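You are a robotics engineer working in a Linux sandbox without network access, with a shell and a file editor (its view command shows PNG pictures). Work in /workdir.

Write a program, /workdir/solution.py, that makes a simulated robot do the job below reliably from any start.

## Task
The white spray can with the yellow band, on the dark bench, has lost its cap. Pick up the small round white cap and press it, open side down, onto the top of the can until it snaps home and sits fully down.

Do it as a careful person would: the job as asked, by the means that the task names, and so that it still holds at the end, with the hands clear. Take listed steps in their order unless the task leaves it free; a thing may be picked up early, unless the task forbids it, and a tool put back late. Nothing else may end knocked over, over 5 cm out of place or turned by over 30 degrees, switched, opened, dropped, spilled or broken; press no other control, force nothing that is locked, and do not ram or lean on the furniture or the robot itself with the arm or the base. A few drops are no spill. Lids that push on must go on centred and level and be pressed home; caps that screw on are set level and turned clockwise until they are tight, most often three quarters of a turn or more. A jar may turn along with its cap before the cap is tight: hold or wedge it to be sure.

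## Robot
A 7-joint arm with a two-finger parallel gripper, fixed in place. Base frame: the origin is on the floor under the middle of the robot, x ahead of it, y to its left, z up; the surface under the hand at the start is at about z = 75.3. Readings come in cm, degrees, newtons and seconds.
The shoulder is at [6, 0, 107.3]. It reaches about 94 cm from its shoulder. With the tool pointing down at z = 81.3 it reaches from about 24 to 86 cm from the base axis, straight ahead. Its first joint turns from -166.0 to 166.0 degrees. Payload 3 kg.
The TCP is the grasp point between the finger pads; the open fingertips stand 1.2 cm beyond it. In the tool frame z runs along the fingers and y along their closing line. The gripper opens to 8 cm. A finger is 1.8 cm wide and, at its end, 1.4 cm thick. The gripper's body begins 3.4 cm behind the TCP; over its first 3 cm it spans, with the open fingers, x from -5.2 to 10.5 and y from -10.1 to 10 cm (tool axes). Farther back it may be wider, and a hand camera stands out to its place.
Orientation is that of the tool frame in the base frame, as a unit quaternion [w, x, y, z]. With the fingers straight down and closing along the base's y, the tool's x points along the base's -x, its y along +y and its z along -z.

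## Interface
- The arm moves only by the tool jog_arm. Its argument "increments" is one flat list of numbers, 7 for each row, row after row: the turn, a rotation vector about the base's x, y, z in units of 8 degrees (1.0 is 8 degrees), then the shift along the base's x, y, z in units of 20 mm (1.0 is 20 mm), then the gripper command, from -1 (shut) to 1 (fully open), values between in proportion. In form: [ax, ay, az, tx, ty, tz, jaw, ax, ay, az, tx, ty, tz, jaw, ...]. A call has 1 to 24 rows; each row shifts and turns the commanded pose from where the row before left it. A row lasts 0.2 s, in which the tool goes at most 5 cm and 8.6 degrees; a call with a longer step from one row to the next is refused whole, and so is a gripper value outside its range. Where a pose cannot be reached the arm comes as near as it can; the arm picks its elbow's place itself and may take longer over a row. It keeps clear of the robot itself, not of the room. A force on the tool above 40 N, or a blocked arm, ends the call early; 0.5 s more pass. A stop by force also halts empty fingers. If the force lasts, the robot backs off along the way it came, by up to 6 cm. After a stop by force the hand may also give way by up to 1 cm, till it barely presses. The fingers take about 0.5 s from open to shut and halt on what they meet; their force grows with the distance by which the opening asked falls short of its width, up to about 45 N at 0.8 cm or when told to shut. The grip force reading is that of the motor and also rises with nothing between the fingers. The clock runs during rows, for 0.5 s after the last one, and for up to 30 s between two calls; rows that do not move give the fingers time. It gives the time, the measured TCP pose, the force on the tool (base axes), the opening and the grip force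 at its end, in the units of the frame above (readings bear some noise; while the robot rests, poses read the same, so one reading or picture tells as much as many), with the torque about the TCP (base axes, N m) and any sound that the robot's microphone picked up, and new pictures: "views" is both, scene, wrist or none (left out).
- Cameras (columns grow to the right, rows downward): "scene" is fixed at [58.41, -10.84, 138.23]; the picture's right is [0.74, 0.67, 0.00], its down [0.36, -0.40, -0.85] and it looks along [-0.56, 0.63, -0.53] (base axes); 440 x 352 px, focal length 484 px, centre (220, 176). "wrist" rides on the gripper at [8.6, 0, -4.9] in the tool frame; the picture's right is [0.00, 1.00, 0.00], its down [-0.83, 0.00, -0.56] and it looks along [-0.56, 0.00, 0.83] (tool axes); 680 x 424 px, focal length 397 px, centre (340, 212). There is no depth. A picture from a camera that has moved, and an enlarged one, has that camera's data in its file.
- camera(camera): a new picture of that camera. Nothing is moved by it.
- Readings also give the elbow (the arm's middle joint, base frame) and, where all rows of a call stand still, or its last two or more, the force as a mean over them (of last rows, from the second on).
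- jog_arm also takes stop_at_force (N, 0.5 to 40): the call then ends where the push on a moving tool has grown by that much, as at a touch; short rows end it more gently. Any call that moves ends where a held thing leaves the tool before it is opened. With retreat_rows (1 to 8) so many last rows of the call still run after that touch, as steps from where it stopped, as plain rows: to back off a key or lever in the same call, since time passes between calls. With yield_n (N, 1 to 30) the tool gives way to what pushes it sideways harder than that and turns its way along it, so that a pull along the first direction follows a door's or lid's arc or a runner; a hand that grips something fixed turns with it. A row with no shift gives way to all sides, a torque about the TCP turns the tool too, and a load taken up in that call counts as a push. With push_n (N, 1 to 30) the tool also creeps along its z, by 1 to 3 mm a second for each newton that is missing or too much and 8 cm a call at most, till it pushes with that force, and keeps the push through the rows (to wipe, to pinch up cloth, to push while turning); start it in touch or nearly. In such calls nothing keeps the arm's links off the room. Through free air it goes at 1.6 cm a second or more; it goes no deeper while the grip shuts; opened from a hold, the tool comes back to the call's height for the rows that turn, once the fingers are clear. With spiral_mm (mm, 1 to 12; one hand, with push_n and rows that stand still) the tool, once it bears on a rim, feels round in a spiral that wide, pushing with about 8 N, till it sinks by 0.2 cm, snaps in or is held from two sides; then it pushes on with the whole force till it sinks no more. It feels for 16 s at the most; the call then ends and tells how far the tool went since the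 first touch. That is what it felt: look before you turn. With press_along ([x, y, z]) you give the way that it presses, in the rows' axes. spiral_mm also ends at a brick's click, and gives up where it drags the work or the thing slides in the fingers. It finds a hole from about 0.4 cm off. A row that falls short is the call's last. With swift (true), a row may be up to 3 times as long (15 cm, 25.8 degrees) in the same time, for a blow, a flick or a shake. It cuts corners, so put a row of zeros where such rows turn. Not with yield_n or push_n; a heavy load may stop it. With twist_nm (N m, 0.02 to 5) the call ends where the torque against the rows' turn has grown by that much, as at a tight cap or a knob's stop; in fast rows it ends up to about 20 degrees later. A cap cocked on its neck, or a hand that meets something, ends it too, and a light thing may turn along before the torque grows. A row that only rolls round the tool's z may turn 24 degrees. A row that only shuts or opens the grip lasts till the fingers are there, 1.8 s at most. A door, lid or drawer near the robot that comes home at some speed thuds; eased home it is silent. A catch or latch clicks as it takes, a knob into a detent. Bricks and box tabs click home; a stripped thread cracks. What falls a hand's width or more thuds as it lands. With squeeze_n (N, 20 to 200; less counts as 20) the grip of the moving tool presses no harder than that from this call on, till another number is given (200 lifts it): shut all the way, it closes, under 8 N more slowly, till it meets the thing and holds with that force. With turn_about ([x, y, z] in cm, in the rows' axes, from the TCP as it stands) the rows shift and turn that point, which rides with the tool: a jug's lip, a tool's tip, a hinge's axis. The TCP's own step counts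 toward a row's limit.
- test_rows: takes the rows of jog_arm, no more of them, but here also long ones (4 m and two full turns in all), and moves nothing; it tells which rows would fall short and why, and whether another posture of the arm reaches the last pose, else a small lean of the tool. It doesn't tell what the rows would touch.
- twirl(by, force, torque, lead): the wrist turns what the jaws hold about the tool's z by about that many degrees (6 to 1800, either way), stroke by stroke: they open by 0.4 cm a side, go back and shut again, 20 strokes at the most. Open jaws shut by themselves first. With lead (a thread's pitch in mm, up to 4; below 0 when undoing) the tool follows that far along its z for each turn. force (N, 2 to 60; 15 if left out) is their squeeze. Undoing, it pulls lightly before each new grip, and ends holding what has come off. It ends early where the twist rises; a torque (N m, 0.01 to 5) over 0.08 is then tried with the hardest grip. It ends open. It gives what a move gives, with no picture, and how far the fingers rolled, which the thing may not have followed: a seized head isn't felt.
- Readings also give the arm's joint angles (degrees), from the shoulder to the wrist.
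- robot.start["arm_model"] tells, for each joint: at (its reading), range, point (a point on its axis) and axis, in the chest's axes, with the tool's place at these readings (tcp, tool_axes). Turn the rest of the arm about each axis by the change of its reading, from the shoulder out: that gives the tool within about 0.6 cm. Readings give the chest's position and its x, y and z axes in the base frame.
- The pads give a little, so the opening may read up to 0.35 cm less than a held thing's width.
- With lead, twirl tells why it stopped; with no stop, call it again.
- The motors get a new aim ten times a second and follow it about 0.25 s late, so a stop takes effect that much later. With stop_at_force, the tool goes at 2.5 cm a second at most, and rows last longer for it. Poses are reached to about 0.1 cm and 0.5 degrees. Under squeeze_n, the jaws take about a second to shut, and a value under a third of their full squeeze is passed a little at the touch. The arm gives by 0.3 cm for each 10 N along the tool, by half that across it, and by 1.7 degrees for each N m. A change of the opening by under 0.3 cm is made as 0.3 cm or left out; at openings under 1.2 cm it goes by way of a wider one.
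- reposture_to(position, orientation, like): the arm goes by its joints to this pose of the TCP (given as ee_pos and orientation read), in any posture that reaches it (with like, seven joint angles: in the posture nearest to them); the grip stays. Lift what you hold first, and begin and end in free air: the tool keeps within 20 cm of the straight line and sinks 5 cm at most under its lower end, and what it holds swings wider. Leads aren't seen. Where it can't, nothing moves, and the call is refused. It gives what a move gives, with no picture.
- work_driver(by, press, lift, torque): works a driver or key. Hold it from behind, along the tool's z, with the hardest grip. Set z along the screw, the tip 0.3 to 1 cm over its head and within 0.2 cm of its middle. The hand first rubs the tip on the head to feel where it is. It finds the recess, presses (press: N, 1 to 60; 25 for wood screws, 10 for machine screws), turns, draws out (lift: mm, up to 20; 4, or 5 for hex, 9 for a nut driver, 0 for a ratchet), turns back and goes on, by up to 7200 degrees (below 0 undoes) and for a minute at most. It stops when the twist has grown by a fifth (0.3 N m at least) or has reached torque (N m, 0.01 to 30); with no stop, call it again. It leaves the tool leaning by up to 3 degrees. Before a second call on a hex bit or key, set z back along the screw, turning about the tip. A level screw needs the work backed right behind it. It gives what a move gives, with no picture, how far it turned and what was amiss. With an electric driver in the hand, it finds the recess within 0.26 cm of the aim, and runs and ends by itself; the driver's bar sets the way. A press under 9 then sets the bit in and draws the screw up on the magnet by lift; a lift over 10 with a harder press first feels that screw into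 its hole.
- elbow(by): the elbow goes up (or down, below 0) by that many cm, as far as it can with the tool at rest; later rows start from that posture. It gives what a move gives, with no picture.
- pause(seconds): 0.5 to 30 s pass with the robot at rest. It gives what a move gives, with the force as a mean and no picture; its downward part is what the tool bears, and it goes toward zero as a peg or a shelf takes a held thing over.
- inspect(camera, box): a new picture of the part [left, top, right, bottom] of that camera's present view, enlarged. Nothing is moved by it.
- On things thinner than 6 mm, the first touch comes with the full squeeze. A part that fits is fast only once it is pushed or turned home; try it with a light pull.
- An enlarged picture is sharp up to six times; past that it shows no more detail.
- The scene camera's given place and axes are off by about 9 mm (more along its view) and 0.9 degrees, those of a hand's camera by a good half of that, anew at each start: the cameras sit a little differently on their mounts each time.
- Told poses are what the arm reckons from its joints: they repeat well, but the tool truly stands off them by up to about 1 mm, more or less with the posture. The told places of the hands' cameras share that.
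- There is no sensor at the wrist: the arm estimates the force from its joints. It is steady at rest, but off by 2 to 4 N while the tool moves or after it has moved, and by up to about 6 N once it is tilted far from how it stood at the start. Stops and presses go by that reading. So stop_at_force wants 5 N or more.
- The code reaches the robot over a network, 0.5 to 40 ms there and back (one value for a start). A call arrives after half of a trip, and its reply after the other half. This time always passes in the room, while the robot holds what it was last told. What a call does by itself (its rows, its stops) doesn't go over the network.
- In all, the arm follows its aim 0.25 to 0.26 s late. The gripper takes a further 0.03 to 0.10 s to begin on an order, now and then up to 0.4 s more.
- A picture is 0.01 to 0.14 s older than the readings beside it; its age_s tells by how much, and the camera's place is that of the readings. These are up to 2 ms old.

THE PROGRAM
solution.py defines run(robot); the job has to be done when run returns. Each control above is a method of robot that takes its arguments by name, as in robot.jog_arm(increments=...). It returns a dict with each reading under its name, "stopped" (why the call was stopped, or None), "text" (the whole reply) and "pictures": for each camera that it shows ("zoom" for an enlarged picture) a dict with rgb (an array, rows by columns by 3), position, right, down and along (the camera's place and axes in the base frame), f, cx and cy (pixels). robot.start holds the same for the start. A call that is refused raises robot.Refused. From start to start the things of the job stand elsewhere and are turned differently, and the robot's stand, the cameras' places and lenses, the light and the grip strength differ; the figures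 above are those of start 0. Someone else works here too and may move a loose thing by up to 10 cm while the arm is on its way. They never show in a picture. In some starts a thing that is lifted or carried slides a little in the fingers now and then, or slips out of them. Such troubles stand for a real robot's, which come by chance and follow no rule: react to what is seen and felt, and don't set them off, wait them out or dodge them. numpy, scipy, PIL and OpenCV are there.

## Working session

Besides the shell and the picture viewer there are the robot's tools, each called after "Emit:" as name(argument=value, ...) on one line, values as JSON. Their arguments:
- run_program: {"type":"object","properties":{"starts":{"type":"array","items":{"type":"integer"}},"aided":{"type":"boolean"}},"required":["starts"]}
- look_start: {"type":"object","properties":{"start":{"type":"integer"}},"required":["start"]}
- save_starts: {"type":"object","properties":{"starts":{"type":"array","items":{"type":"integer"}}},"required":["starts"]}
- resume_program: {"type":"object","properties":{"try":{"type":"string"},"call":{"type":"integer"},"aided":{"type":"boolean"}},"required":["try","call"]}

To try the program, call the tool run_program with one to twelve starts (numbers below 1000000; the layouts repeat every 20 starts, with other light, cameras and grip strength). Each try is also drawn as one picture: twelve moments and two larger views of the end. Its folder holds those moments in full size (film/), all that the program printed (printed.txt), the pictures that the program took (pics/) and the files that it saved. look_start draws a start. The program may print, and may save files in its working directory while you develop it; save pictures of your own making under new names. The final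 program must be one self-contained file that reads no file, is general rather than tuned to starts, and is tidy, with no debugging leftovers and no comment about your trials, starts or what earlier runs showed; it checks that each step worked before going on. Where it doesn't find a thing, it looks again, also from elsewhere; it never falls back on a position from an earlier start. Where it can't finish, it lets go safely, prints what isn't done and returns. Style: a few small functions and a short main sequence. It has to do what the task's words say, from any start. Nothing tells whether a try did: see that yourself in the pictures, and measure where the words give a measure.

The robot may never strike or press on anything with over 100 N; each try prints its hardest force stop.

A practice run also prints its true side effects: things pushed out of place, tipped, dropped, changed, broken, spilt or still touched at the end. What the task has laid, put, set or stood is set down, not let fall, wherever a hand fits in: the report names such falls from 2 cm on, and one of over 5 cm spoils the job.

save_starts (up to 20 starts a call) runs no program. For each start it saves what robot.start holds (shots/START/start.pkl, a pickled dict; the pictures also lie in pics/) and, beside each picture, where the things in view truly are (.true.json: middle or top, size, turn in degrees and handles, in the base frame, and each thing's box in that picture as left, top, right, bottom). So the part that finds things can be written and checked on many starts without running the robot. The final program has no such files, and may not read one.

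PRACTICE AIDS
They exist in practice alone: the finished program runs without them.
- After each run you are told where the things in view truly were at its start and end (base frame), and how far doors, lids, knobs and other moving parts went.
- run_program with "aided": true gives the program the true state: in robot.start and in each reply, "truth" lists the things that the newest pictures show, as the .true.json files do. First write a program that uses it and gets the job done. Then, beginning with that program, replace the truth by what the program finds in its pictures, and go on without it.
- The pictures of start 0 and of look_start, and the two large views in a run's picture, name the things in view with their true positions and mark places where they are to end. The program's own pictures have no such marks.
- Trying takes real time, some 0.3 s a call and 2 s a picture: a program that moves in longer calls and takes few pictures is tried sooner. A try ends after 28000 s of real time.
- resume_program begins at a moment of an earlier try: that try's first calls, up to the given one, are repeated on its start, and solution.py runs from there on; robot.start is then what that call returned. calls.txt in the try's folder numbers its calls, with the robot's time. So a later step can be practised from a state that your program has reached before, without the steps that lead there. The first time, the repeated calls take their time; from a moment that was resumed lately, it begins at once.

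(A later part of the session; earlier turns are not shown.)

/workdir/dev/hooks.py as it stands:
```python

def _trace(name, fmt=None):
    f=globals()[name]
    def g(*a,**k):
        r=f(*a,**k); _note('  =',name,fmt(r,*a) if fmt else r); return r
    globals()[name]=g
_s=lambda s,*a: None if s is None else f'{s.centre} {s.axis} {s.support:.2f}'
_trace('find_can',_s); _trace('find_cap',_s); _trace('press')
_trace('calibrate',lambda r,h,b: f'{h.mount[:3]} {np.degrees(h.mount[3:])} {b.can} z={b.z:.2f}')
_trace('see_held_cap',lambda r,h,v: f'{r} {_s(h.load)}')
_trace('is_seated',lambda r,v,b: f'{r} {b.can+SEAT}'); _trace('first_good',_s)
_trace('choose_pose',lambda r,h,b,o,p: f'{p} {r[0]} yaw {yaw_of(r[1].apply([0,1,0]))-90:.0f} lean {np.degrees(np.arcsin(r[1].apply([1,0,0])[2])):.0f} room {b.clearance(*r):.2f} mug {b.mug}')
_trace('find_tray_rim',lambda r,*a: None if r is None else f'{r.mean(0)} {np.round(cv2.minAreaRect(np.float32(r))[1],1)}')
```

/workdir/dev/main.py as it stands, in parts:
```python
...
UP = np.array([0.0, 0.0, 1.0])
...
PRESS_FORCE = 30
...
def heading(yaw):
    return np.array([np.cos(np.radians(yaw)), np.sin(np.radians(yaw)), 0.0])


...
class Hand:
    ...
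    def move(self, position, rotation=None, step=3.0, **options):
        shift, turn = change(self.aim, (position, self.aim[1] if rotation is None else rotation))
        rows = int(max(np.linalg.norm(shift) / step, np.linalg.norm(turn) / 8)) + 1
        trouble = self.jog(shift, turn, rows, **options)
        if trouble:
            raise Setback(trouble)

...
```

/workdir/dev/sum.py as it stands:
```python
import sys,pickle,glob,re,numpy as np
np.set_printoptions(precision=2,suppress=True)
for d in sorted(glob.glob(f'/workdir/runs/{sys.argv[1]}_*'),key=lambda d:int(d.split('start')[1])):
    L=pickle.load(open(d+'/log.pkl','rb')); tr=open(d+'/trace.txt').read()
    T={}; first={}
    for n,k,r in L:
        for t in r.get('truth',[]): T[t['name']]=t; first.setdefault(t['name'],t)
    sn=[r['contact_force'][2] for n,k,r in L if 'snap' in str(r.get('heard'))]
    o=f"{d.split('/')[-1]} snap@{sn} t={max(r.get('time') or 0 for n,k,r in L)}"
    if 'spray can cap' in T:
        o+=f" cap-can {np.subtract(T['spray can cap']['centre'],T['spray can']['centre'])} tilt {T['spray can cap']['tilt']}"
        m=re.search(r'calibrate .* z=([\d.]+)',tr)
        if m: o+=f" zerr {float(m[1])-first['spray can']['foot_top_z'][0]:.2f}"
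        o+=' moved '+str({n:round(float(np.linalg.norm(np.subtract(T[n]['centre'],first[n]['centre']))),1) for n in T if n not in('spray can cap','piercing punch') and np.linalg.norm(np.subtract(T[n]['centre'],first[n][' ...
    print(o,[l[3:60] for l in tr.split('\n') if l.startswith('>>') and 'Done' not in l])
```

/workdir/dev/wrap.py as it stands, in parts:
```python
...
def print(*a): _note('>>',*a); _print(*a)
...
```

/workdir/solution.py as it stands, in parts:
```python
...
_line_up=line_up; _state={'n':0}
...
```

Emit:
run_program(starts=[11,14,15,16,17,18,25,28], aided=true)

```text
start 11: the program ran to its end; ended at 164 s after 109 calls; force stops 0; side effects: none; picture: runs/025_start11/film.png
truly, at the start (base frame, cm): spray can middle [29.9, 27.6, 81.7], turned -18.0 degrees
truly, at the end (base frame, cm): spray can middle [30.0, 27.6, 81.7], turned -18.0 degrees; spray can cap middle [30.0, 27.6, 89.2], turned -125.0 degrees; cotton rag middle [40.4, 53.1, 74.1], its own corners [[43.3, 40.8, 74.1], [52.7, 56.0, 74.1], [37.5, 65.2, 74.1], [28.3, 50.3, 74.1]], 100% lying open; counting tray middle [27.6, 64.4, 75.8], turned 50.0 degrees
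Setback: practice drop.
Setback: the cap slipped out of the fingers.
Setback: the cap slipped out of the fingers.
Done: the cap has snapped home and sits fully down on the can.

start 14: the program ran to its end; ended at 177 s after 114 calls; force stops 0; side effects: none; picture: runs/025_start14/film.png
truly, at the start (base frame, cm): spray can middle [34.0, 35.1, 82.1], turned 176.0 degrees; piercing punch middle [-10.0, 72.5, 86.3], turned -163.0 degrees; piercing punch middle [-3.1, 78.1, 86.3], turned 40.0 degrees; piercing punch middle [-16.1, 66.3, 86.3], turned 35.0 degrees; spray can cap middle [29.8, 67.8, 76.6], turned 40.0 degrees; piercing punch middle [3.8, 84.2, 86.3], turned 0.0 degrees; counting tray middle [29.8, 67.8, 76.1], turned 40.0 degrees; piercing punch middle [10.9, 89.3, 86.3], turned 0.0 degrees
truly, at the end (base frame, cm): spray can middle [34.0, 35.1, 82.1], turned 176.0 degrees; spray can cap middle [34.0, 35.1, 89.5], turned 62.0 degrees; cotton rag middle [41.4, 54.1, 74.4], its own corners [[42.7, 41.5, 74.4], [54.0, 55.3, 74.4], [40.1, 66.4, 74.4], [29.1, 52.9, 74.4]], 100% lying open; counting tray middle [29.8, 67.8, 76.1], turned 40.0 degrees
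Setback: practice drop.
Done: the cap has snapped home and sits fully down on the can.

start 15: the program ran to its end; ended at 110 s after 77 calls; force stops 0; side effects: none; picture: runs/025_start15/film.png
truly, at the start (base frame, cm): spray can middle [12.2, 54.5, 82.2], turned -112.0 degrees; piercing punch middle [-15.2, 65.7, 86.4], turned -157.0 degrees; piercing punch middle [-9.0, 72.0, 86.4], turned 46.0 degrees; piercing punch middle [-20.7, 58.8, 86.4], turned 42.0 degrees; piercing punch middle [-2.9, 78.8, 86.4], turned 6.0 degrees; spray can cap middle [24.8, 65.4, 76.8], turned 47.0 degrees; counting tray middle [24.8, 65.4, 76.2], turned 47.0 degrees; piercing punch middle [3.6, 84.7, 86.4], turned 7.0 degrees
truly, at the end (base frame, cm): spray can middle [12.2, 54.5, 82.2], turned -112.0 degrees; spray can cap middle [12.2, 54.5, 89.7], turned 72.0 degrees; counting tray middle [25.2, 65.1, 76.2], turned 46.0 degrees; piercing punch middle [-15.2, 65.7, 86.4], turned -157.0 degrees; piercing punch middle [-2.9, 78.8, 86.4], turned 6.0 degrees; piercing punch middle [3.6, 84.7, 86.4], turned 7.0 degrees; cotton rag middle [37.9, 53.0, 74.6], its own corners [[40.5, 40.7, 74.6], [50.2, 55.6, 74.6], [35.2, 65.2, 74.6], [25.8, 50.5, 74.6]], 100% lying open; piercing punch middle [-20.7, 58.8, 86.4], turned 42.0 degrees; piercing punch middle [9.9, 91.5, 86.4], turned -152.0 degrees; mug middle [47.9, 71.1, 79.2], turned 47.0 degrees
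Setback: practice drop.
Done: the cap has snapped home and sits fully down on the can.

start 16: the program ran to its end; ended at 75 s after 60 calls; force stops 0; side effects: none; picture: runs/025_start16/film.png
truly, at the start (base frame, cm): spray can middle [20.0, 32.6, 83.6], turned 110.0 degrees; spray can cap middle [24.6, 72.1, 78.2], turned 48.0 degrees; cotton rag middle [38.0, 60.1, 76.0], its own corners [[41.0, 47.9, 76.0], [50.3, 63.0, 76.0], [35.0, 72.2, 76.0], [26.0, 57.2, 76.0]], 100% lying open; counting tray middle [24.6, 72.1, 77.6], turned 48.0 degrees
truly, at the end (base frame, cm): spray can middle [20.0, 32.6, 83.6], turned 110.0 degrees; spray can cap middle [20.0, 32.6, 91.1], turned 10.0 degrees; cotton rag middle [38.0, 60.1, 76.0], its own corners [[41.0, 47.9, 76.0], [50.3, 63.0, 76.0], [35.0, 72.2, 76.0], [26.0, 57.2, 76.0]], 100% lying open
Setback: practice drop.
Done: the cap has snapped home and sits fully down on the can.

start 17: the program ran to its end; ended at 94 s after 60 calls; force stops 0; side effects: none; picture: runs/025_start17/film.png
truly, at the start (base frame, cm): spray can middle [25.6, 45.0, 83.4], turned -68.0 degrees; cotton rag middle [41.7, 55.3, 75.8], its own corners [[44.0, 42.9, 75.8], [54.1, 57.5, 75.8], [39.4, 67.5, 75.8], [29.5, 53.1, 75.8]], 100% lying open; spray can cap middle [28.9, 68.0, 77.9], turned 45.0 degrees
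truly, at the end (base frame, cm): spray can middle [25.6, 45.0, 83.4], turned -68.0 degrees; spray can cap middle [25.6, 45.0, 90.8], turned 119.0 degrees; cotton rag middle [41.7, 55.3, 75.8], its own corners [[44.0, 42.9, 75.8], [54.1, 57.5, 75.8], [39.4, 67.5, 75.8], [29.5, 53.1, 75.8]], 100% lying open; counting tray middle [28.9, 68.0, 77.4], turned 45.0 degrees; mug middle [52.3, 73.0, 80.4], turned 45.0 degrees
Setback: practice drop.
Done: the cap has snapped home and sits fully down on the can.

start 18: the program ran to its end; ended at 85 s after 60 calls; force stops 0; side effects: none; picture: runs/025_start18/film.png
truly, at the start (base frame, cm): spray can middle [23.1, 30.4, 82.4], turned 65.0 degrees; piercing punch middle [-21.3, 64.1, 86.6], turned 39.0 degrees; piercing punch middle [-15.5, 70.7, 86.6], turned -160.0 degrees; piercing punch middle [-9.0, 76.7, 86.6], turned 44.0 degrees
truly, at the end (base frame, cm): spray can middle [23.2, 30.4, 82.4], turned 66.0 degrees; spray can cap middle [23.2, 30.4, 89.8], turned 8.0 degrees; cotton rag middle [37.0, 55.6, 74.7], its own corners [[39.1, 43.2, 74.7], [49.4, 57.6, 74.7], [34.9, 67.8, 74.7], [24.8, 53.6, 74.7]], 100% lying open
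Setback: practice drop.
Done: the cap has snapped home and sits fully down on the can.

start 25: the program ran to its end; ended at 109 s after 73 calls; force stops 0; side effects: none; picture: runs/025_start25/film.png
truly, at the start (base frame, cm): spray can middle [41.7, -5.8, 83.0], turned -75.0 degrees; piercing punch middle [35.5, 53.3, 87.2], turned 156.0 degrees; piercing punch middle [44.4, 53.2, 87.2], turned 0.0 degrees; piercing punch middle [26.8, 52.6, 87.2], turned -5.0 degrees; piercing punch middle [53.6, 53.3, 87.2], turned -41.0 degrees; piercing punch middle [62.3, 52.7, 87.2], turned -40.0 degrees; spray can cap middle [62.8, 24.1, 77.6], turned 0.0 degrees; counting tray middle [62.8, 24.1, 77.1], turned 0.0 degrees; piercing punch middle [71.5, 52.8, 87.2], turned 161.0 degrees
truly, at the end (base frame, cm): spray can middle [41.7, -5.8, 83.0], turned -75.0 degrees; spray can cap middle [41.7, -5.8, 90.5], turned -38.0 degrees; cotton rag middle [62.8, 6.0, 75.4], its own corners [[55.7, -4.3, 75.4], [73.2, -1.1, 75.4], [69.9, 16.3, 75.4], [52.7, 13.1, 75.4]], 100% lying open; counting tray middle [63.3, 24.9, 77.1], turned 5.0 degrees
Setback: practice drop.
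Done: the cap has snapped home and sits fully down on the can.

start 28: the program ran to its end; ended at 72 s after 57 calls; force stops 0; side effects: none; picture: runs/025_start28/film.png
truly, at the start (base frame, cm): spray can middle [51.0, 27.8, 82.7], turned -141.0 degrees; piercing punch middle [31.5, 55.2, 86.9], turned -10.0 degrees; piercing punch middle [40.2, 55.1, 86.9], turned 151.0 degrees; piercing punch middle [49.0, 54.2, 86.9], turned -5.0 degrees; piercing punch middle [58.2, 53.6, 86.9], turned -46.0 degrees
truly, at the end (base frame, cm): spray can middle [50.9, 27.9, 82.7], turned -140.0 degrees; spray can cap middle [50.9, 27.9, 90.1], turned -72.0 degrees; counting tray middle [64.7, 23.6, 76.7], turned -5.0 degrees; piercing punch middle [49.0, 54.2, 86.9], turned -5.0 degrees; piercing punch middle [58.2, 53.6, 86.9], turned -46.0 degrees; piercing punch middle [40.2, 55.1, 86.9], turned 151.0 degrees; piercing punch middle [66.8, 52.1, 86.9], turned -45.0 degrees; cotton rag middle [63.2, 5.6, 75.0], its own corners [[55.2, -4.1, 75.0], [72.9, -2.5, 75.0], [71.1, 15.2, 75.0], [53.7, 13.6, 75.0]], 100% lying open; piercing punch middle [76.0, 51.4, 86.9], turned 156.0 degrees; piercing punch middle [31.5, 55.2, 86.9], turned -10.0 degrees; piercing punch middle [84.8, 50.7, 86.9], turned -14.0 degrees
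Setback: practice drop.
Done: the cap has snapped home and sits fully down on the can.
```

```bash
cd /workdir; for s in 11 25; do grep -a 'ray,\|>>\|choose' runs/025_start$s/trace.txt | sed 's/.*\(#[0-9]*\) .*(ray, \([^)]*\)).*/\2/; s/ \[.*//' | uniq | tr '\n' '|'; echo; done
cat > dev/drop3.py <<'E'

# ---- practice: wrong memories and shallow grips
_state={}; _line_up=line_up; _approach=approach
def _k(hand): return int(abs(hand.robot.start['ee_pos'][0])*100)
def line_up(hand,bench):
    if 'can' not in _state:
        rng=np.random.default_rng(_k(hand)); d=_state['can']=rng.choice([.6,1.2,2,4,9]); bench.can=bench.can+d*heading(rng.uniform(0,360)); print('can off',d)
    return _line_up(hand,bench)
def approach(hand,bench,cap):
    rng=np.random.default_rng(_k(hand)+1)
    if 'cap' not in _state:
        d=_state['cap']=rng.choice([.8,1.5,3]); cap=cap._replace(centre=cap.centre+d*heading(rng.uniform(0,360))); print('cap off',d)
    r=_approach(hand,bench,cap)
    if 'up' not in _state:
        d=_state['up']=rng.choice([.6,1.0,1.4,1.7]); hand.move(hand.aim[0]+d*UP); print('shallow',d)
    return r
E
cat dev/main.py dev/wrap.py dev/hooks.py dev/drop3.py > solution.py
```

```text
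27.0, 65.2, 75.8, 0|  = choose_pose grasp the cap|27.0, 65.2, 75.8, 0|>> Setback: practice drop.|27.0, 65.2, 75.8, 0|  = choose_pose grasp the cap|27.0, 65.2, 75.8, 0|  = choose_pose grasp the cap|27.0, 65.2, 75.8, 0|  = choose_pose set the cap down|27.6, 64.4, 75.8, 0|  = choose_pose grasp the cap|27.6, 64.4, 75.8, 0|>> Setback: the cap slipped out of the fingers.|27.6, 64.4, 75.8, 0|  = choose_pose grasp the cap|27.6, 64.4, 75.8, 0|>> Setback: the cap slipped out of the fingers.|27.6, 64.4, 75.8, 0|  = choose_pose grasp the cap|27.6, 64.4, 75.8, 0|>> Done: the cap has snapped home and sits fully down on the can.|
62.8, 24.1, 77.1, 0|  = choose_pose grasp the cap|62.8, 24.1, 77.1, 0|>> Setback: practice drop.|62.8, 24.1, 77.1, 0|  = choose_pose grasp the cap|62.8, 24.1, 77.1, 0|  = choose_pose set the cap down|63.3, 24.9, 77.1, 0|  = choose_pose grasp the cap|63.3, 24.9, 77.1, 0|>> Done: the cap has snapped home and sits fully down on the can.|
```

Emit:
run_program(starts=[1,5,7,16,40,43,17], aided=true)

```text
start 1: the program ran to its end; ended at 64 s after 53 calls; force stops 0; side effects: none; picture: runs/026_start1/film.png
truly, at the start (base frame, cm): spray can middle [6.2, 53.9, 83.0], turned -105.0 degrees; spray can cap middle [19.6, 70.0, 77.6], turned 50.0 degrees
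truly, at the end (base frame, cm): spray can middle [6.2, 53.9, 83.0], turned -105.0 degrees; spray can cap middle [6.2, 53.9, 90.4], turned 50.0 degrees; counting tray middle [19.6, 70.0, 77.0], turned 50.0 degrees; piercing punch middle [-20.4, 68.4, 87.2], turned -154.0 degrees; piercing punch middle [-14.5, 75.0, 87.2], turned 49.0 degrees; piercing punch middle [-8.7, 82.1, 87.2], turned 9.0 degrees; piercing punch middle [-25.6, 61.4, 87.2], turned 44.0 degrees; cotton rag middle [33.2, 58.3, 75.4], its own corners [[36.5, 46.2, 75.4], [45.4, 61.5, 75.4], [30.0, 70.3, 75.4], [21.2, 55.2, 75.4]], 100% lying open; piercing punch middle [-2.5, 88.3, 87.2], turned 9.0 degrees
cap off 3.0
Setback: the cap is not where it was seen.
shallow 1.4
can off 1.2
Done: the cap has snapped home and sits fully down on the can.

start 5: the program ran to its end; ended at 112 s after 84 calls; force stops 0; side effects: none; picture: runs/026_start5/film.png
truly, at the start (base frame, cm): spray can middle [41.7, -5.8, 82.2], turned -75.0 degrees
truly, at the end (base frame, cm): spray can middle [41.7, -5.8, 82.2], turned -75.0 degrees; spray can cap middle [41.7, -5.8, 89.6], turned -36.0 degrees; cotton rag middle [62.9, 6.0, 74.6], its own corners [[55.7, -4.3, 74.6], [73.2, -1.1, 74.6], [69.8, 16.3, 74.6], [52.7, 13.1, 74.6]], 100% lying open; counting tray middle [62.8, 24.1, 76.2], turned 0.0 degrees
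cap off 3.0
Setback: the cap is not where it was seen.
shallow 1.4
can off 4.0
Setback: the cap slipped out of the fingers.
Done: the cap has snapped home and sits fully down on the can.

start 7: the program ran to its end; ended at 59 s after 47 calls; force stops 0; side effects: none; picture: runs/026_start7/film.png
truly, at the start (base frame, cm): spray can middle [3.1, 41.5, 82.4], turned 43.0 degrees
truly, at the end (base frame, cm): spray can middle [3.1, 41.5, 82.4], turned 43.0 degrees; spray can cap middle [3.1, 41.5, 89.9], turned 45.0 degrees; piercing punch middle [-21.1, 63.6, 86.6], turned 40.0 degrees; counting tray middle [24.5, 68.7, 76.4], turned 45.0 degrees; cotton rag middle [37.2, 56.0, 74.8], its own corners [[39.5, 43.6, 74.8], [49.7, 58.2, 74.8], [35.0, 68.2, 74.8], [25.0, 53.8, 74.8]], 100% lying open
cap off 0.8
shallow 1.7
can off 0.6
Done: the cap has snapped home and sits fully down on the can.

start 16: the program ran to its end; ended at 65 s after 59 calls; force stops 0; side effects: none; picture: runs/026_start16/film.png
truly, at the start (base frame, cm): spray can middle [20.0, 32.6, 83.6], turned 110.0 degrees; spray can cap middle [24.6, 72.1, 78.2], turned 48.0 degrees; cotton rag middle [38.0, 60.1, 76.0], its own corners [[41.0, 47.9, 76.0], [50.3, 63.0, 76.0], [35.0, 72.2, 76.0], [26.0, 57.2, 76.0]], 100% lying open; counting tray middle [24.6, 72.1, 77.6], turned 48.0 degrees
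truly, at the end (base frame, cm): spray can middle [20.0, 32.6, 83.6], turned 110.0 degrees; spray can cap middle [20.0, 32.6, 91.1], turned 22.0 degrees; cotton rag middle [38.0, 60.1, 76.0], its own corners [[41.0, 47.9, 76.0], [50.3, 63.0, 76.0], [35.0, 72.2, 76.0], [26.0, 57.2, 76.0]], 100% lying open
cap off 0.8
shallow 1.0
can off 4.0
Done: the cap has snapped home and sits fully down on the can.

start 40: the program ran to its end; ended at 65 s after 56 calls; force stops 0; side effects: none; picture: runs/026_start40/film.png
truly, at the start (base frame, cm): spray can middle [23.3, 34.7, 83.0], turned 58.0 degrees
truly, at the end (base frame, cm): spray can middle [23.3, 34.7, 83.0], turned 58.0 degrees; spray can cap middle [23.3, 34.7, 90.5], turned 24.0 degrees; cotton rag middle [39.6, 55.7, 75.4], its own corners [[42.6, 43.4, 75.4], [51.9, 58.6, 75.4], [36.6, 67.7, 75.4], [27.5, 52.8, 75.4]], 100% lying open; counting tray middle [26.1, 67.6, 77.1], turned 48.0 degrees
cap off 3.0
Setback: the cap is not where it was seen.
shallow 1.7
can off 2.0
Done: the cap has snapped home and sits fully down on the can.

start 43: the program ran to its end; ended at 67 s after 57 calls; force stops 0; side effects: none; picture: runs/026_start43/film.png
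truly, at the start (base frame, cm): spray can middle [16.2, 53.1, 83.0], turned 42.0 degrees
truly, at the end (base frame, cm): spray can middle [16.2, 53.1, 83.0], turned 42.0 degrees; spray can cap middle [16.2, 53.1, 90.5], turned 45.0 degrees; counting tray middle [28.8, 69.3, 77.1], turned 43.0 degrees; piercing punch middle [-11.1, 72.3, 87.2], turned -161.0 degrees; cotton rag middle [41.0, 56.1, 75.4], its own corners [[42.8, 43.7, 75.4], [53.5, 57.9, 75.4], [39.2, 68.4, 75.4], [28.8, 54.4, 75.4]], 100% lying open; piercing punch middle [-4.5, 78.2, 87.2], turned 42.0 degrees; piercing punch middle [2.1, 84.6, 87.2], turned 2.0 degrees; piercing punch middle [-17.0, 65.9, 87.2], turned 38.0 degrees
cap off 3.0
Setback: the cap is not where it was seen.
shallow 1.7
can off 2.0
Done: the cap has snapped home and sits fully down on the can.

start 17: the program ran to its end; ended at 80 s after 59 calls; force stops 0; side effects: none; picture: runs/026_start17/film.png
truly, at the start (base frame, cm): spray can middle [25.6, 45.0, 83.4], turned -68.0 degrees; cotton rag middle [41.7, 55.3, 75.8], its own corners [[44.0, 42.9, 75.8], [54.1, 57.5, 75.8], [39.4, 67.5, 75.8], [29.5, 53.1, 75.8]], 100% lying open; spray can cap middle [28.9, 68.0, 77.9], turned 45.0 degrees
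truly, at the end (base frame, cm): spray can middle [25.6, 45.0, 83.4], turned -68.0 degrees; spray can cap middle [25.6, 45.0, 90.8], turned 37.0 degrees; cotton rag middle [41.7, 55.3, 75.8], its own corners [[44.0, 42.9, 75.8], [54.1, 57.5, 75.8], [39.4, 67.5, 75.8], [29.5, 53.1, 75.8]], 100% lying open; counting tray middle [28.9, 68.0, 77.4], turned 45.0 degrees; mug middle [52.3, 73.0, 80.4], turned 45.0 degrees
cap off 1.5
Setback: the cap is not where it was seen.
shallow 1.4
can off 1.2
Done: the cap has snapped home and sits fully down on the can.
```

```bash
cd /workdir; grep -a '= press' runs/026*/trace.txt | cut -c6-60 | tr '\n' ' '; python3 dev/sum.py 026 | cut -c1-90; sed -n '/practice drop/,/set the cap/p' runs/025_start25/trace.txt | cut -c1-170 | grep -v 'find_can\|test\|first_good'
cat > dev/drop4.py <<'E'

# ---- practice: first press gives up early
_state={}; _press=press
def press(hand,depth):
    global PRESS_FORCE
    if not _state:
        _state[1]=1; PRESS_FORCE=5; _press(hand,depth); PRESS_FORCE=30; return 9
    return _press(hand,depth)
E
cat dev/main.py dev/wrap.py dev/hooks.py dev/drop4.py > solution.py
```

```text
026_start1/trace.txt:  = press 14.200000000000001 026_start16/trace.txt:  = press 20.2 026_start17/trace.txt:  = press 15.700000000000001 026_start40/trace.txt:  = press 12.0 026_start43/trace.txt:  = press 18.3 026_start5/trace.txt:  = press 20.9 026_start7/trace.txt:  = press 13.5 026_start1 snap@[16.6] t=63.5 cap-can [0.  0.  7.4] tilt 0 zerr 0.01 moved {} ['cap off 3.
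026_start5 snap@[21.0] t=112.2 cap-can [0.  0.  7.4] tilt 0 zerr -0.11 moved {} ['cap off 
026_start7 snap@[14.7] t=59.4 cap-can [0.  0.  7.5] tilt 0 zerr -0.05 moved {} ['cap off 0
026_start16 snap@[20.4] t=65.0 cap-can [0.  0.  7.5] tilt 0 zerr -0.02 moved {} ['cap off 
026_start17 snap@[16.3] t=80.3 cap-can [0.  0.  7.4] tilt 0 zerr -0.12 moved {} ['cap off 
026_start40 snap@[12.8] t=65.3 cap-can [0.  0.  7.5] tilt 0 zerr -0.01 moved {} ['cap off 
026_start43 snap@[18.5] t=67.2 cap-can [0.  0.  7.5] tilt 0 zerr 0.02 moved {} ['cap off 3
>> Setback: practice drop.
#29 jog [] t=42.2 p=[61.5, 25.44, 100.57] F=[1.4, 0.9, 0.9] w=7.04 
#30 jog [] t=44.7 p=[58.28, 22.12, 100.63] F=[1.1, 0.4, -1.4] w=7.04 
#31 wrist [(cap, 63.9, 26.0, 78.6, 90), (ray, 62.8, 24.1, 77.1, 0)]
  = find_cap [63.83 25.99 78.82] [-0.93 -0.37 -0.01] 0.98
  = find_tray_rim [62.77 24.05] [11.8 15.8]
#32 jog [30] t=47.8 p=[58.28, 22.13, 100.63] F=[0.9, 0.2, -1.6] w=7.04 
  = choose_pose grasp the cap [63.83 25.99 79.23] yaw 21 lean -0 room 0.12 mug [81.68 11.03 79.89]
#34 jog [] t=49.1 p=[63.91, 26.09, 95.58] F=[0.4, -0.5, 0.2] w=7.04 
#35 jog [10] t=54.2 p=[63.93, 26.04, 84.09] F=[1.3, 0.6, 0.1] w=7.04 
#36 wrist [(cap, 63.9, 26.0, 78.6, 90), (ray, 62.8, 24.1, 77.1, 0)]
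#37 jog [8] t=59.0 p=[63.94, 26.1, 79.13] F=[1.4, 0.5, 2.0] w=7.06 
#38 jog [30] t=60.4 p=[63.95, 26.12, 79.16] F=[1.0, 1.4, 3.2] w=5.8 
  = choose_pose set the cap down [52.67  8.96 78.53] yaw -45 lean 60 room 3.12 mug [81.68 11.03 79.89]
```

Emit:
run_program(starts=[7,16,40], aided=true)

```text
start 7: the program ran to its end; ended at 62 s after 49 calls; force stops 0; side effects: none; picture: runs/027_start7/film.png
truly, at the start (base frame, cm): spray can middle [3.1, 41.5, 82.4], turned 43.0 degrees
truly, at the end (base frame, cm): spray can middle [3.0, 41.5, 82.4], turned 43.0 degrees; spray can cap middle [3.0, 41.5, 89.9], turned 45.0 degrees; piercing punch middle [-21.1, 63.6, 86.6], turned 40.0 degrees; counting tray middle [24.5, 68.7, 76.4], turned 45.0 degrees; cotton rag middle [37.2, 56.0, 74.8], its own corners [[39.5, 43.6, 74.8], [49.7, 58.2, 74.8], [35.0, 68.2, 74.8], [25.0, 53.8, 74.8]], 100% lying open
Done: the cap has snapped home and sits fully down on the can.

start 16: the program ran to its end; ended at 60 s after 53 calls; force stops 0; side effects: none; picture: runs/027_start16/film.png
truly, at the start (base frame, cm): spray can middle [20.0, 32.6, 83.6], turned 110.0 degrees; spray can cap middle [24.6, 72.1, 78.2], turned 48.0 degrees; cotton rag middle [38.0, 60.1, 76.0], its own corners [[41.0, 47.9, 76.0], [50.3, 63.0, 76.0], [35.0, 72.2, 76.0], [26.0, 57.2, 76.0]], 100% lying open; counting tray middle [24.6, 72.1, 77.6], turned 48.0 degrees
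truly, at the end (base frame, cm): spray can middle [20.0, 32.6, 83.6], turned 110.0 degrees; spray can cap middle [20.0, 32.6, 91.1], turned 49.0 degrees; cotton rag middle [38.0, 60.1, 76.0], its own corners [[41.0, 47.9, 76.0], [50.3, 63.0, 76.0], [35.0, 72.2, 76.0], [26.0, 57.2, 76.0]], 100% lying open
Done: the cap has snapped home and sits fully down on the can.

start 40: the program ran to its end; ended at 60 s after 51 calls; force stops 0; side effects: none; picture: runs/027_start40/film.png
truly, at the start (base frame, cm): spray can middle [23.3, 34.7, 83.0], turned 58.0 degrees
truly, at the end (base frame, cm): spray can middle [23.3, 34.7, 83.0], turned 58.0 degrees; spray can cap middle [23.3, 34.7, 90.5], turned 49.0 degrees; cotton rag middle [39.6, 55.7, 75.4], its own corners [[42.6, 43.4, 75.4], [51.9, 58.6, 75.4], [36.6, 67.7, 75.4], [27.5, 52.8, 75.4]], 100% lying open; counting tray middle [26.1, 67.6, 77.1], turned 48.0 degrees
Done: the cap has snapped home and sits fully down on the can.
```

```bash
cd /workdir; wc dev/main.py; awk 'length>120{print FILENAME": "FNR}' dev/main.py; python3 -m pyflakes dev/main.py 2>&1 | head; sed -n '318,790p' dev/main.py
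```

```text
  768  4462 35989 dev/main.py
python3.13: No module named pyflakes


# ---------------------------------------------------------------- the bench and the hand

class Bench:
    """Where the bench's top and the things on it were last seen."""

    FINGER = np.r_[box((-1, 1), (3, OPENING / 2 + 1.6), (-0.8, FINGERTIP), step=0.5),
                   box((-1.1, 1.1), (3, OPENING / 2 + 2.8), (-3.4, -1.2), step=0.7)]
    HAND = np.r_[FINGER, FINGER * [1, -1, 1], box((-5.3, 5.3), (-10.3, 10.3), (-10, -3.4)),
                 box((5, 10.5), (-2.5, 2.5), (-10, -3.4)), box((-5, 5), (-5, 5), (-26, -10), step=2.5)]

    def __init__(self):
        self.z, self.can, self.cap, self.mug, self.tray = BENCH_Z, None, None, None, None
        self.handle = []  # the places round the mug where its handle may be

    def grid(self, heights):
        """The places where a thing may be: in reach, and near the can once that is known."""
        grid = np.stack(np.meshgrid(np.r_[-50:100:0.6], np.r_[-90:90:0.6], self.z + heights), axis=-1).reshape(-1, 3)
        grid = grid[abs(apart(grid, SHOULDER) - 57) < 35]
        return grid if self.can is None else grid[apart(grid, self.can) < 50]

    def survey(self, view):
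        can = find_can(view, self)
        if can:
            self.can = at_height(can.centre, self.can[2])
        mug = best_of((s for s in find_standing(view, MUG, self) if apart(s.centre, self.can) > 6), 0.7)
        if mug:
            ring = mug.centre + 2.5 * UP + [5.6 * heading(a) for a in range(0, 360, 10)]
            self.mug, self.handle = mug.centre, ring[sample(~view.pale, view.project(ring)) < 1]
        tray = find_tray_rim(view, self)
        if tray is not None:
            self.tray = tray

    def clearance(self, position, rotation):
        """The room, beyond a margin, between the hand in this pose and the can, the mug and the tray."""
        on_can = np.linalg.norm(position - self.can - SEAT) < 3
        posts = [] if on_can else [(*self.can[:2], CAN.radius + 0.8, CAN.height + NOZZLE_HEIGHT)]
        posts += [] if self.mug is None else [(*self.mug[:2], MUG.radius + 0.8, MUG.height + 0.5)]
        posts += [(*point[:2], 2.6, MUG.height) for point in self.handle]
        posts += [] if self.tray is None else [(*point, 0.4, TRAY_HEIGHT) for point in self.tray]
        posts = np.reshape(posts, (-1, 4))
        along = rotation.apply(UP)
        to_elbow = SHOULDER + 30 * UP - position
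        wrist = position - 20.7 * along + 8.8 * unit(to_elbow - (to_elbow @ along) * along)
        points = np.r_[position + rotation.apply(self.HAND), wrist + box((-7, 7), (-7, 7), (-5.5, 0), step=3)]
        beside = cdist(points[:, :2], posts[:, :2]) - posts[:, 2]
        return np.maximum(beside, points[:, 2:] - self.z - posts[:, 3]).min(initial=10)

    def is_clear(self, poses):
        """Whether the hand has room all along the way through these poses."""
        for a, b in zip(poses, poses[1:]):
            shift, turn = change(a, b)
            for part in np.linspace(0.1, 1, 10):
                if self.clearance(a[0] + part * shift, Rotation.from_rotvec(part * turn, degrees=True) * a[1]) < 0:
                    return False
        return True


class Hand:
    """The robot's controls, with the commanded pose kept track of."""

    def __init__(self, robot):
        self.robot, self.reply, self.jaw = robot, robot.start, 1.0
        self.aim = self.position, self.rotation
        self.mount = np.zeros(6)
        self.load = None  # the held cap, in the tool's frame
        self.snapped = False
        self.chosen, self.failed = self.aim, []  # the pose last chosen; those that ended in a setback, with its cost

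    @property
    def position(self):
        return np.array(self.reply["ee_pos"], float)

    @property
    def rotation(self):
        return Rotation.from_quat(np.roll(self.reply["orientation"], -1))

    @property
    def holding(self):
        return self.load is not None and abs(self.reply["width"] - 2 * CAP.radius) < 0.6

    @property
    def holds_upright(self):
        return self.holding and abs(righting_lean(self.load.axis)) < 15 and abs(self.load.centre[0]) < 1

    def failures_at(self, pose):
        return sum(cost for failed, cost in self.failed if all(np.linalg.norm(change(pose, failed), axis=1) < (2, 9)))

    def call(self, control, **arguments):
        try:
            return getattr(self.robot, control)(**arguments)
        except self.robot.Refused as refusal:
            raise Setback(refusal) from refusal

    def row(self, shift, turn):
        return [float(v) for v in (*turn / 8, *shift / 2, self.jaw)]

    def jog(self, shift, turn=np.zeros(3), rows=1, **options):
        """Shift and turn the tool in equal rows. Returns why it ended early, if it did."""
        self.aim = self.aim[0] + shift, Rotation.from_rotvec(turn, degrees=True) * self.aim[1]
        for done in range(0, rows, 24):
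            increments = self.row(shift / rows, turn / rows) * min(24, rows - done)
            self.reply = self.call("jog_arm", increments=increments, **options)
            self.snapped |= "snap" in str(self.reply.get("heard"))
            if self.reply["stopped"] or "out of reach" in self.reply["text"]:
                self.aim = self.position, self.rotation
                if "left the tool" in self.reply["text"]:
                    self.grip(OPENING)
                    raise Setback("the cap slipped out of the fingers", cost=0)
                return self.reply["stopped"] or "a pose was out of reach"
        return None

    def move(self, position, rotation=None, step=3.0, **options):
        shift, turn = change(self.aim, (position, self.aim[1] if rotation is None else rotation))
        rows = int(max(np.linalg.norm(shift) / step, np.linalg.norm(turn) / 8)) + 1
        trouble = self.jog(shift, turn, rows, **options)
        if trouble:
            raise Setback(trouble)

    def route(self, position, rotation):
        """The poses that lead to this one: straight up first, then across without winding the wrist past its limit."""
        above = at_height(self.aim[0], position[2])
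        poses = [(above, self.aim[1])] if self.aim[0][2] < position[2] - 0.5 else []
        if abs(wrist_twist(*self.aim) - wrist_twist(position, rotation)) > 150:
            halfway = (above + position) / 2
            poses.append((halfway, facing(bearing(halfway) + 45)))
        return poses + [(position, rotation)]

    def travel(self, position, rotation):
        for pose in self.route(position, rotation):
            self.move(*pose)

    def reaches(self, position, rotation, z):
        """Whether the arm can travel at height z and come down to this pose, with a little to spare."""
        poses = [self.aim] + self.route(at_height(position, z), rotation) + [(position - 3 * UP, rotation)]
        increments = [value for a, b in zip(poses, poses[1:]) for value in self.row(*change(a, b))]
        return "every row is in reach" in self.call("test_rows", increments=increments)["text"]

    def straighten(self, yaw):
        """Rise, and go by the joints to the plain posture at this bearing."""
        self.jog(max(HIGH - self.aim[0][2], 0) * UP, rows=12)
        position, orientation = polar(yaw, 44, HIGH).tolist(), np.roll(facing(yaw).as_quat(), 1).tolist()
        like = [float(yaw), -20, 0, 130, 0, 70, 0]
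        self.reply = self.call("reposture_to", position=position, orientation=orientation, like=like)
        self.aim = self.position, self.rotation

    def grip(self, opening):
        self.jaw, self.load = opening / 4 - 1, None
        self.jog(np.zeros(3), rows=3, squeeze_n=SQUEEZE)

    def release(self, z):
        """Open the fingers wide and go straight up to this height."""
        self.grip(8)
        self.move(at_height(self.position, z))

    def carries(self, cap):
        """Note where the cap sits in the fingers."""
        to_tool = self.rotation.inv()
        self.load = cap._replace(centre=to_tool.apply(cap.centre - self.position), axis=to_tool.apply(cap.axis))

    def picture(self, camera):
        return self.call("camera", camera=camera)["pictures"][camera]

    def look(self):
        return View(self.picture("wrist"), self.mount)


def clear_post(hand):
    """If the forearm is behind the post on the robot's stand, fold the arm and bring it past over the shoulder."""
    yaw, reach, z = bearing(hand.position), apart(hand.position, SHOULDER), hand.position[2]
    if yaw < 100 or hand.reaches(polar(70, 44, HIGH), facing(70), HIGH):
        return
    hand.move(polar(yaw + 8, reach + 8, z))
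    for waypoint in (160, 46, 112), (175, 28, 123), (160, 10, 130), (60, 30, 123):
        hand.move(polar(*waypoint), facing(70))
    hand.straighten(70)


# ---------------------------------------------------------------- finding things

def places_to_look(hand, bench, find, last_seen):
    """Where the thing was last seen, where the scene camera shows it, then all over the bench."""
    if last_seen is not None:
        yield last_seen
    middle = bearing(hand.position if last_seen is None else last_seen)
    for turn, reach in [(0, 38), (-30, 38), (-25, 60), (0, 72), (25, 60), (30, 38), (55, 44), (0, 52), (-55, 44)]:
        hint = find(View(hand.picture("scene")), bench)
        if hint and hint.support > 0.85 and (last_seen is None or apart(hint.centre, last_seen) > 3):
            last_seen = hint.centre
            yield last_seen
        yield polar(np.clip(middle + turn, -100, 100), reach, bench.z)


def locate(hand, bench, find, last_seen, name, stand_off=0):
    """Bring the wrist camera over a thing. Returns the sighting and the view."""
    for place in places_to_look(hand, bench, find, last_seen):
        for _ in range(3):
            reach = np.clip(apart(place, SHOULDER) - stand_off, 32, 72)
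            pose = polar(bearing(place), reach, bench.z + HOVER), facing(bearing(place))
            if not hand.reaches(*pose, bench.z + HOVER):
                break
            hand.travel(*pose)
            view = hand.look()
            seen = find(view, bench)
            if seen is None:
                break
            if apart(seen.centre, place) < 2.5:
                return seen, view
            place = seen.centre
    raise Setback(f"the {name} is nowhere to be seen", cost=12)


def calibrate(hand, bench):
    """Find how the wrist camera truly sits, such that the can shows upright and in one place from all sides."""
    can = locate(hand, bench, find_can, bench.can, "can")[0].centre
    bench.can, pictures = can, [hand.picture("wrist")]
    for turn, roll, distance in ((-40, -15, 10), (0, 25, 16), (50, -15, 10)):
        rotation = facing(bearing(can) + turn, 0, roll)
        hand.move(can + CAN.height / 2 * UP - distance * rotation.apply(UP), rotation)
        pictures.append(hand.picture("wrist"))
    rows, seen = [np.c_[np.zeros((6, 3)), np.diag(np.repeat([0.05, 3.0], 3))]], [np.zeros(6)]
    sightings = [(view, can) for view in map(View, pictures) if (can := find_can(view, bench))]
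    if len(sightings) < 3:
        raise Setback("the can went out of sight")
    for view, can in sightings:
        can = fit(view, CAN, can.centre)
        for rise in (CAN.height / 2, -CAN.height / 2):
            end = can.centre + rise * can.axis
            rows.append(np.c_[np.eye(3), -view.axes.T, -np.cross(view.axes, end - view.eye).T])
            seen.append(end - rise * UP)
    solution, misfit = np.linalg.lstsq(np.vstack(rows), np.concatenate(seen), rcond=None)[:2]
    if misfit[0] > 0.2:
        raise Setback("the views of the can disagree")
    bench.can, bench.z, hand.mount = solution[:3], solution[2] - CAN.height / 2, solution[3:]


def see_held_cap(hand, view):
    """Measure the cap in the fingers, where it may have slid. Returns whether it could be made out."""
    shifts = [(aside, 0, down) for down in (0, 0.9) for aside in (0, 0.7, -0.7)]
    centres = hand.position + hand.rotation.apply(hand.load.centre + shifts)
    axes = (hand.rotation * Rotation.from_euler("y", [[0], [18], [-18]], degrees=True)).apply(hand.load.axis)
    cap = first_good(fit(view, CAP, centre, axis) for axis in axes for centre in centres)
    if cap.support > 0.65:
        hand.carries(cap)
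    return cap.support > 0.65


def is_seated(view, bench):
    """Whether the cap shows level and fully down on the can."""
    seat = bench.can + SEAT
    cap = first_good(fit(view, CAP, seat + (x, y, 0), slack=0.15) for x, y in product((0, 0.25, -0.25), repeat=2))
    return cap.support > 0.75 and cap.axis[2] > 0.998 and np.linalg.norm(cap.centre - seat) < 0.4


# ---------------------------------------------------------------- handling the cap

def choose_pose(hand, bench, options, purpose, ample=0.8):
    """Of options (cost, poses), the first pose of the cheapest one whose poses all have room and are in reach."""
    ranked = []
    for cost, poses in options:
        room = min(bench.clearance(*pose) for pose in poses)
        if room > 0 and not any(is_awkward(*pose) for pose in poses):
            ranked.append((cost - 15 * min(room, ample) + 10 * hand.failures_at(poses[0]), poses))
    for _, poses in sorted(ranked, key=lambda option: option[0])[:60]:
        if all(hand.reaches(*pose, bench.z + HOVER) for pose in poses):
            hand.chosen = poses[0]
            return poses[0]
    raise Setback(f"there is no room to {purpose}")


def grasps(cap, bench):
    """Grasps across the cap's diameter; those from which it is soonest upright cost least."""
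    ahead = bearing(cap.centre)
    if abs(cap.axis[2]) > 0.99:
        yaws = ahead + np.arange(0, 360, 7.5)
    else:
        yaws = yaw_of(cap.axis) + np.array([0, 12, -12, 180, 192, 168])
    deep = cap.centre[2] + 0.4 + 0.4 * abs(cap.axis[2])
    over_rim = max(deep, bench.z + TRAY_HEIGHT + FINGERTIP + 0.1)
    ways = [(over_rim, 0, 0)] + [(deep, lean, 0) for lean in (0, -20, -30)] + [(deep, 0, r) for r in (14, -14, 28, -28)]
    for yaw, (z, lean, roll) in product(yaws, ways):
        rotation = facing(yaw, lean, roll)
        axis = rotation.inv().apply(cap.axis)
        needed = righting_lean(axis)
        turning = abs(needed - np.clip(needed, *LEAN_RANGE)) + 80 * (abs(needed) > 10) + 200 * abs(axis[1])
        cost = turning + abs(roll) + 25 * (z - deep) + 0.05 * abs(wrap(yaw - ahead))
        yield cost, [(at_height(cap.centre, z), rotation)]


def approach(hand, bench, cap):
    """Bring the open fingers round the cap, once a near view bears out how it lies. Returns that sighting."""
    hand.grip(OPENING)
    for _ in range(3):
        position, rotation = choose_pose(hand, bench, grasps(cap, bench), "grasp the cap")
        hand.travel(at_height(position, bench.z + HOVER - 5), rotation)
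        hand.move(position + 5 * UP, step=1, stop_at_force=10)
        view = hand.look()
        near = first_good(fit(view, CAP, cap.centre + rise * UP, cap.axis, 0.5) for rise in (0, 0.6, 1.2, -0.6))
        if abs(near.axis @ unit(view.eye - near.centre)) > 0.4:
            near = oriented(view, near)
        if near.support > 0.55 and np.linalg.norm(near.centre - cap.centre) < 0.6 and near.axis @ cap.axis > 0.97:
            hand.move(at_height(near.centre, position[2]), step=0.25, stop_at_force=8)
            return near
        if near.support < 0.75:
            break
        cap = near
    raise Setback("the cap is not where it was seen")


def grasp(hand, bench):
    cap, view = locate(hand, bench, find_cap, bench.cap, "cap", stand_off=5)
    bench.cap = cap.centre
    bench.survey(view)
    cap = approach(hand, bench, cap)
    hand.grip(0)
    closing = hand.rotation.apply([0, 1, 0])
    hand.carries(cap._replace(axis=unit(cap.axis - (cap.axis @ closing) * closing)))
    if not hand.holding:
        hand.grip(OPENING)
        raise Setback("the fingers missed the cap")


def resting_places(load, bench):
    """Poses that rest the held cap between the things on the bench, each with the grasp that would follow."""
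    needed = righting_lean(load.axis)
    lean = np.clip(needed, *LEAN_RANGE)
    if not (abs(needed - lean) < 35 or abs(abs(needed - lean) - 90) < 15):
        lean = np.clip((needed + 45) % 90 - 45, *LEAN_RANGE)
    tilt = wrap(needed - lean)
    height = abs(heading(tilt)) @ [CAP.height / 2, CAP.radius, 0]
    tray = bench.cap if bench.tray is None else at_height(bench.tray.mean(axis=0), 0)
    middle = bearing((tray + (bench.can if bench.mug is None else bench.mug)) / 2)
    for reach, aside, turn in product(range(41, 60, 3), range(-12, 13, 3), range(-90, 91, 30)):
        spot, yaw = polar(middle, reach, bench.z + height) + aside * heading(middle + 90), middle + turn
        release = spot - facing(yaw, lean).apply(load.centre), facing(yaw, lean)
        regrasp = spot + 0.5 * UP, facing(yaw + 180 * (-135 < tilt < -45), -20 * (abs(tilt) > 45))
        yield abs(aside) + abs(reach - 48) + abs(turn) / 10 + apart(spot, bench.cap) / 2, [release, regrasp]


def set_down(hand, bench):
    """Stand the held cap on a free part of the bench, as near to upright as the hand can turn it."""
    position, rotation = choose_pose(hand, bench, resting_places(hand.load, bench), "set the cap down", ample=3)
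    low_way = [hand.aim] + hand.route(at_height(position, bench.z + LOW), rotation)
    hand.travel(at_height(position, bench.z + (LOW if bench.is_clear(low_way) else HOVER - 4)), rotation)
    hand.move(position + 1.5 * UP, step=1, stop_at_force=10)
    if not hand.jog(-2.7 * UP, rows=18, stop_at_force=6):
        raise Setback("there is nothing under the cap to set it on")
    bench.cap = hand.position + rotation.apply(hand.load.centre)
    hand.release(bench.z + HOVER)


def over_can(hand, bench):
    """The pose in which the held cap is level and centred, clear of the nozzle."""
    rotation = Rotation.from_rotvec(np.cross(hand.aim[1].apply(hand.load.axis), UP)) * hand.aim[1]
    return bench.can + SEAT + GAP * UP - rotation.apply(hand.load.centre), rotation


def line_up(hand, bench):
    """Bring the held cap to 1 cm over its seat, by sight. Returns False if it needs a better grip first."""
    if not hand.holds_upright:
        return False
    hand.move(at_height(hand.aim[0], over_can(hand, bench)[0][2]))
    for _ in range(6):
        view = hand.look()
        if not (see_held_cap(hand, view) and hand.holds_upright):
            return False
        if apart(hand.position, bench.can) < 2:
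            can = fit(view, CAN, bench.can, may_tilt=False)
            bench.can = (can if can.support > 0.6 else locate(hand, bench, find_can, bench.can, "can")[0]).centre
        position, rotation = over_can(hand, bench)
        shift, turn = change(hand.aim, (position, rotation))
        if np.linalg.norm(shift) < 0.3 and np.linalg.norm(turn) < 3:
            hand.move(position - (GAP - 1) * UP, rotation, step=0.5, stop_at_force=8)
            return True
        hand.travel(position, rotation)
    raise Setback("the cap could not be centred over the can")


def press(hand, depth):
    """Go straight down in small steps till the cap snaps or the full force is reached. Returns the force."""
    line, rest = hand.aim[0], hand.reply["contact_force"][2]
    floor, force = line[2] - depth, 0
    while not hand.snapped and force < PRESS_FORCE and hand.position[2] > floor and hand.aim[0][2] > floor - 2:
        trim = 0.4 * (line - hand.position) * (force < 4)
        trouble = hand.jog(at_height(trim, -0.2))
        if trouble:
            raise Setback(trouble)
        force = hand.reply["contact_force"][2] - rest
    hand.move(at_height(hand.aim[0], hand.position[2] - 0.1), step=0.5)
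    return force


def press_home(hand, bench):
    """Press the cap on; if it slides in the fingers before it snaps, let go and press on its top."""
    force = press(hand, 1.7)
    if hand.snapped:
        return
    if not 8 < force < PRESS_FORCE:
        raise Setback("the cap missed its seat")
    bench.cap = bench.can + SEAT
    hand.release(hand.position[2] + 7)
    cap = fit(hand.look(), CAP, bench.cap + 0.3 * UP, slack=0.4)
    if cap.support < 0.55 or np.linalg.norm(cap.centre - bench.cap) > 0.8:
        raise Setback("the cap does not rest on the can")
    hand.grip(0)
    hand.move(cap.centre + (CAP.height / 2 + FINGERTIP + 0.8) * UP, facing(bearing(cap.centre)), step=1)
    press(hand, 1.5)


def attempt(hand, bench):
    """One go at the job, from whatever state things are in."""
    if not hand.mount.any():
        clear_post(hand)
        calibrate(hand, bench)
    if np.abs(hand.reply["joint angles"])[[2, 4]].max() > 110 and not hand.holding:
        hand.straighten(bearing(bench.can))
    if not hand.holding:
        grasp(hand, bench)
    if line_up(hand, bench):
        press_home(hand, bench)
    else:
        set_down(hand, bench)


def finish(hand, bench):
    """Let go, lift the hand clear and look whether the cap sits as it should."""
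    if hand.holding and not hand.snapped:
        set_down(hand, bench)
    hand.release(bench.z + HOVER)
    if not hand.snapped:
        raise Setback("the cap has not snapped home on the can")
    if not is_seated(hand.look(), bench):
        raise Setback("the cap snapped, but is not seen to sit level and fully down")


def run(robot):
    hand, bench, patience = Hand(robot), Bench(), PATIENCE
    while patience > 0 and not hand.snapped:
        patience -= 1
        try:
            attempt(hand, bench)
        except Setback as setback:
            print(f"Setback: {setback}.")
            patience -= setback.cost
            hand.failed.append((hand.chosen, setback.cost))
    try:
        finish(hand, bench)
        print("Done: the cap has snapped home and sits fully down on the can.")
    except Setback as setback:
        print(f"Not done: {setback}.")
```

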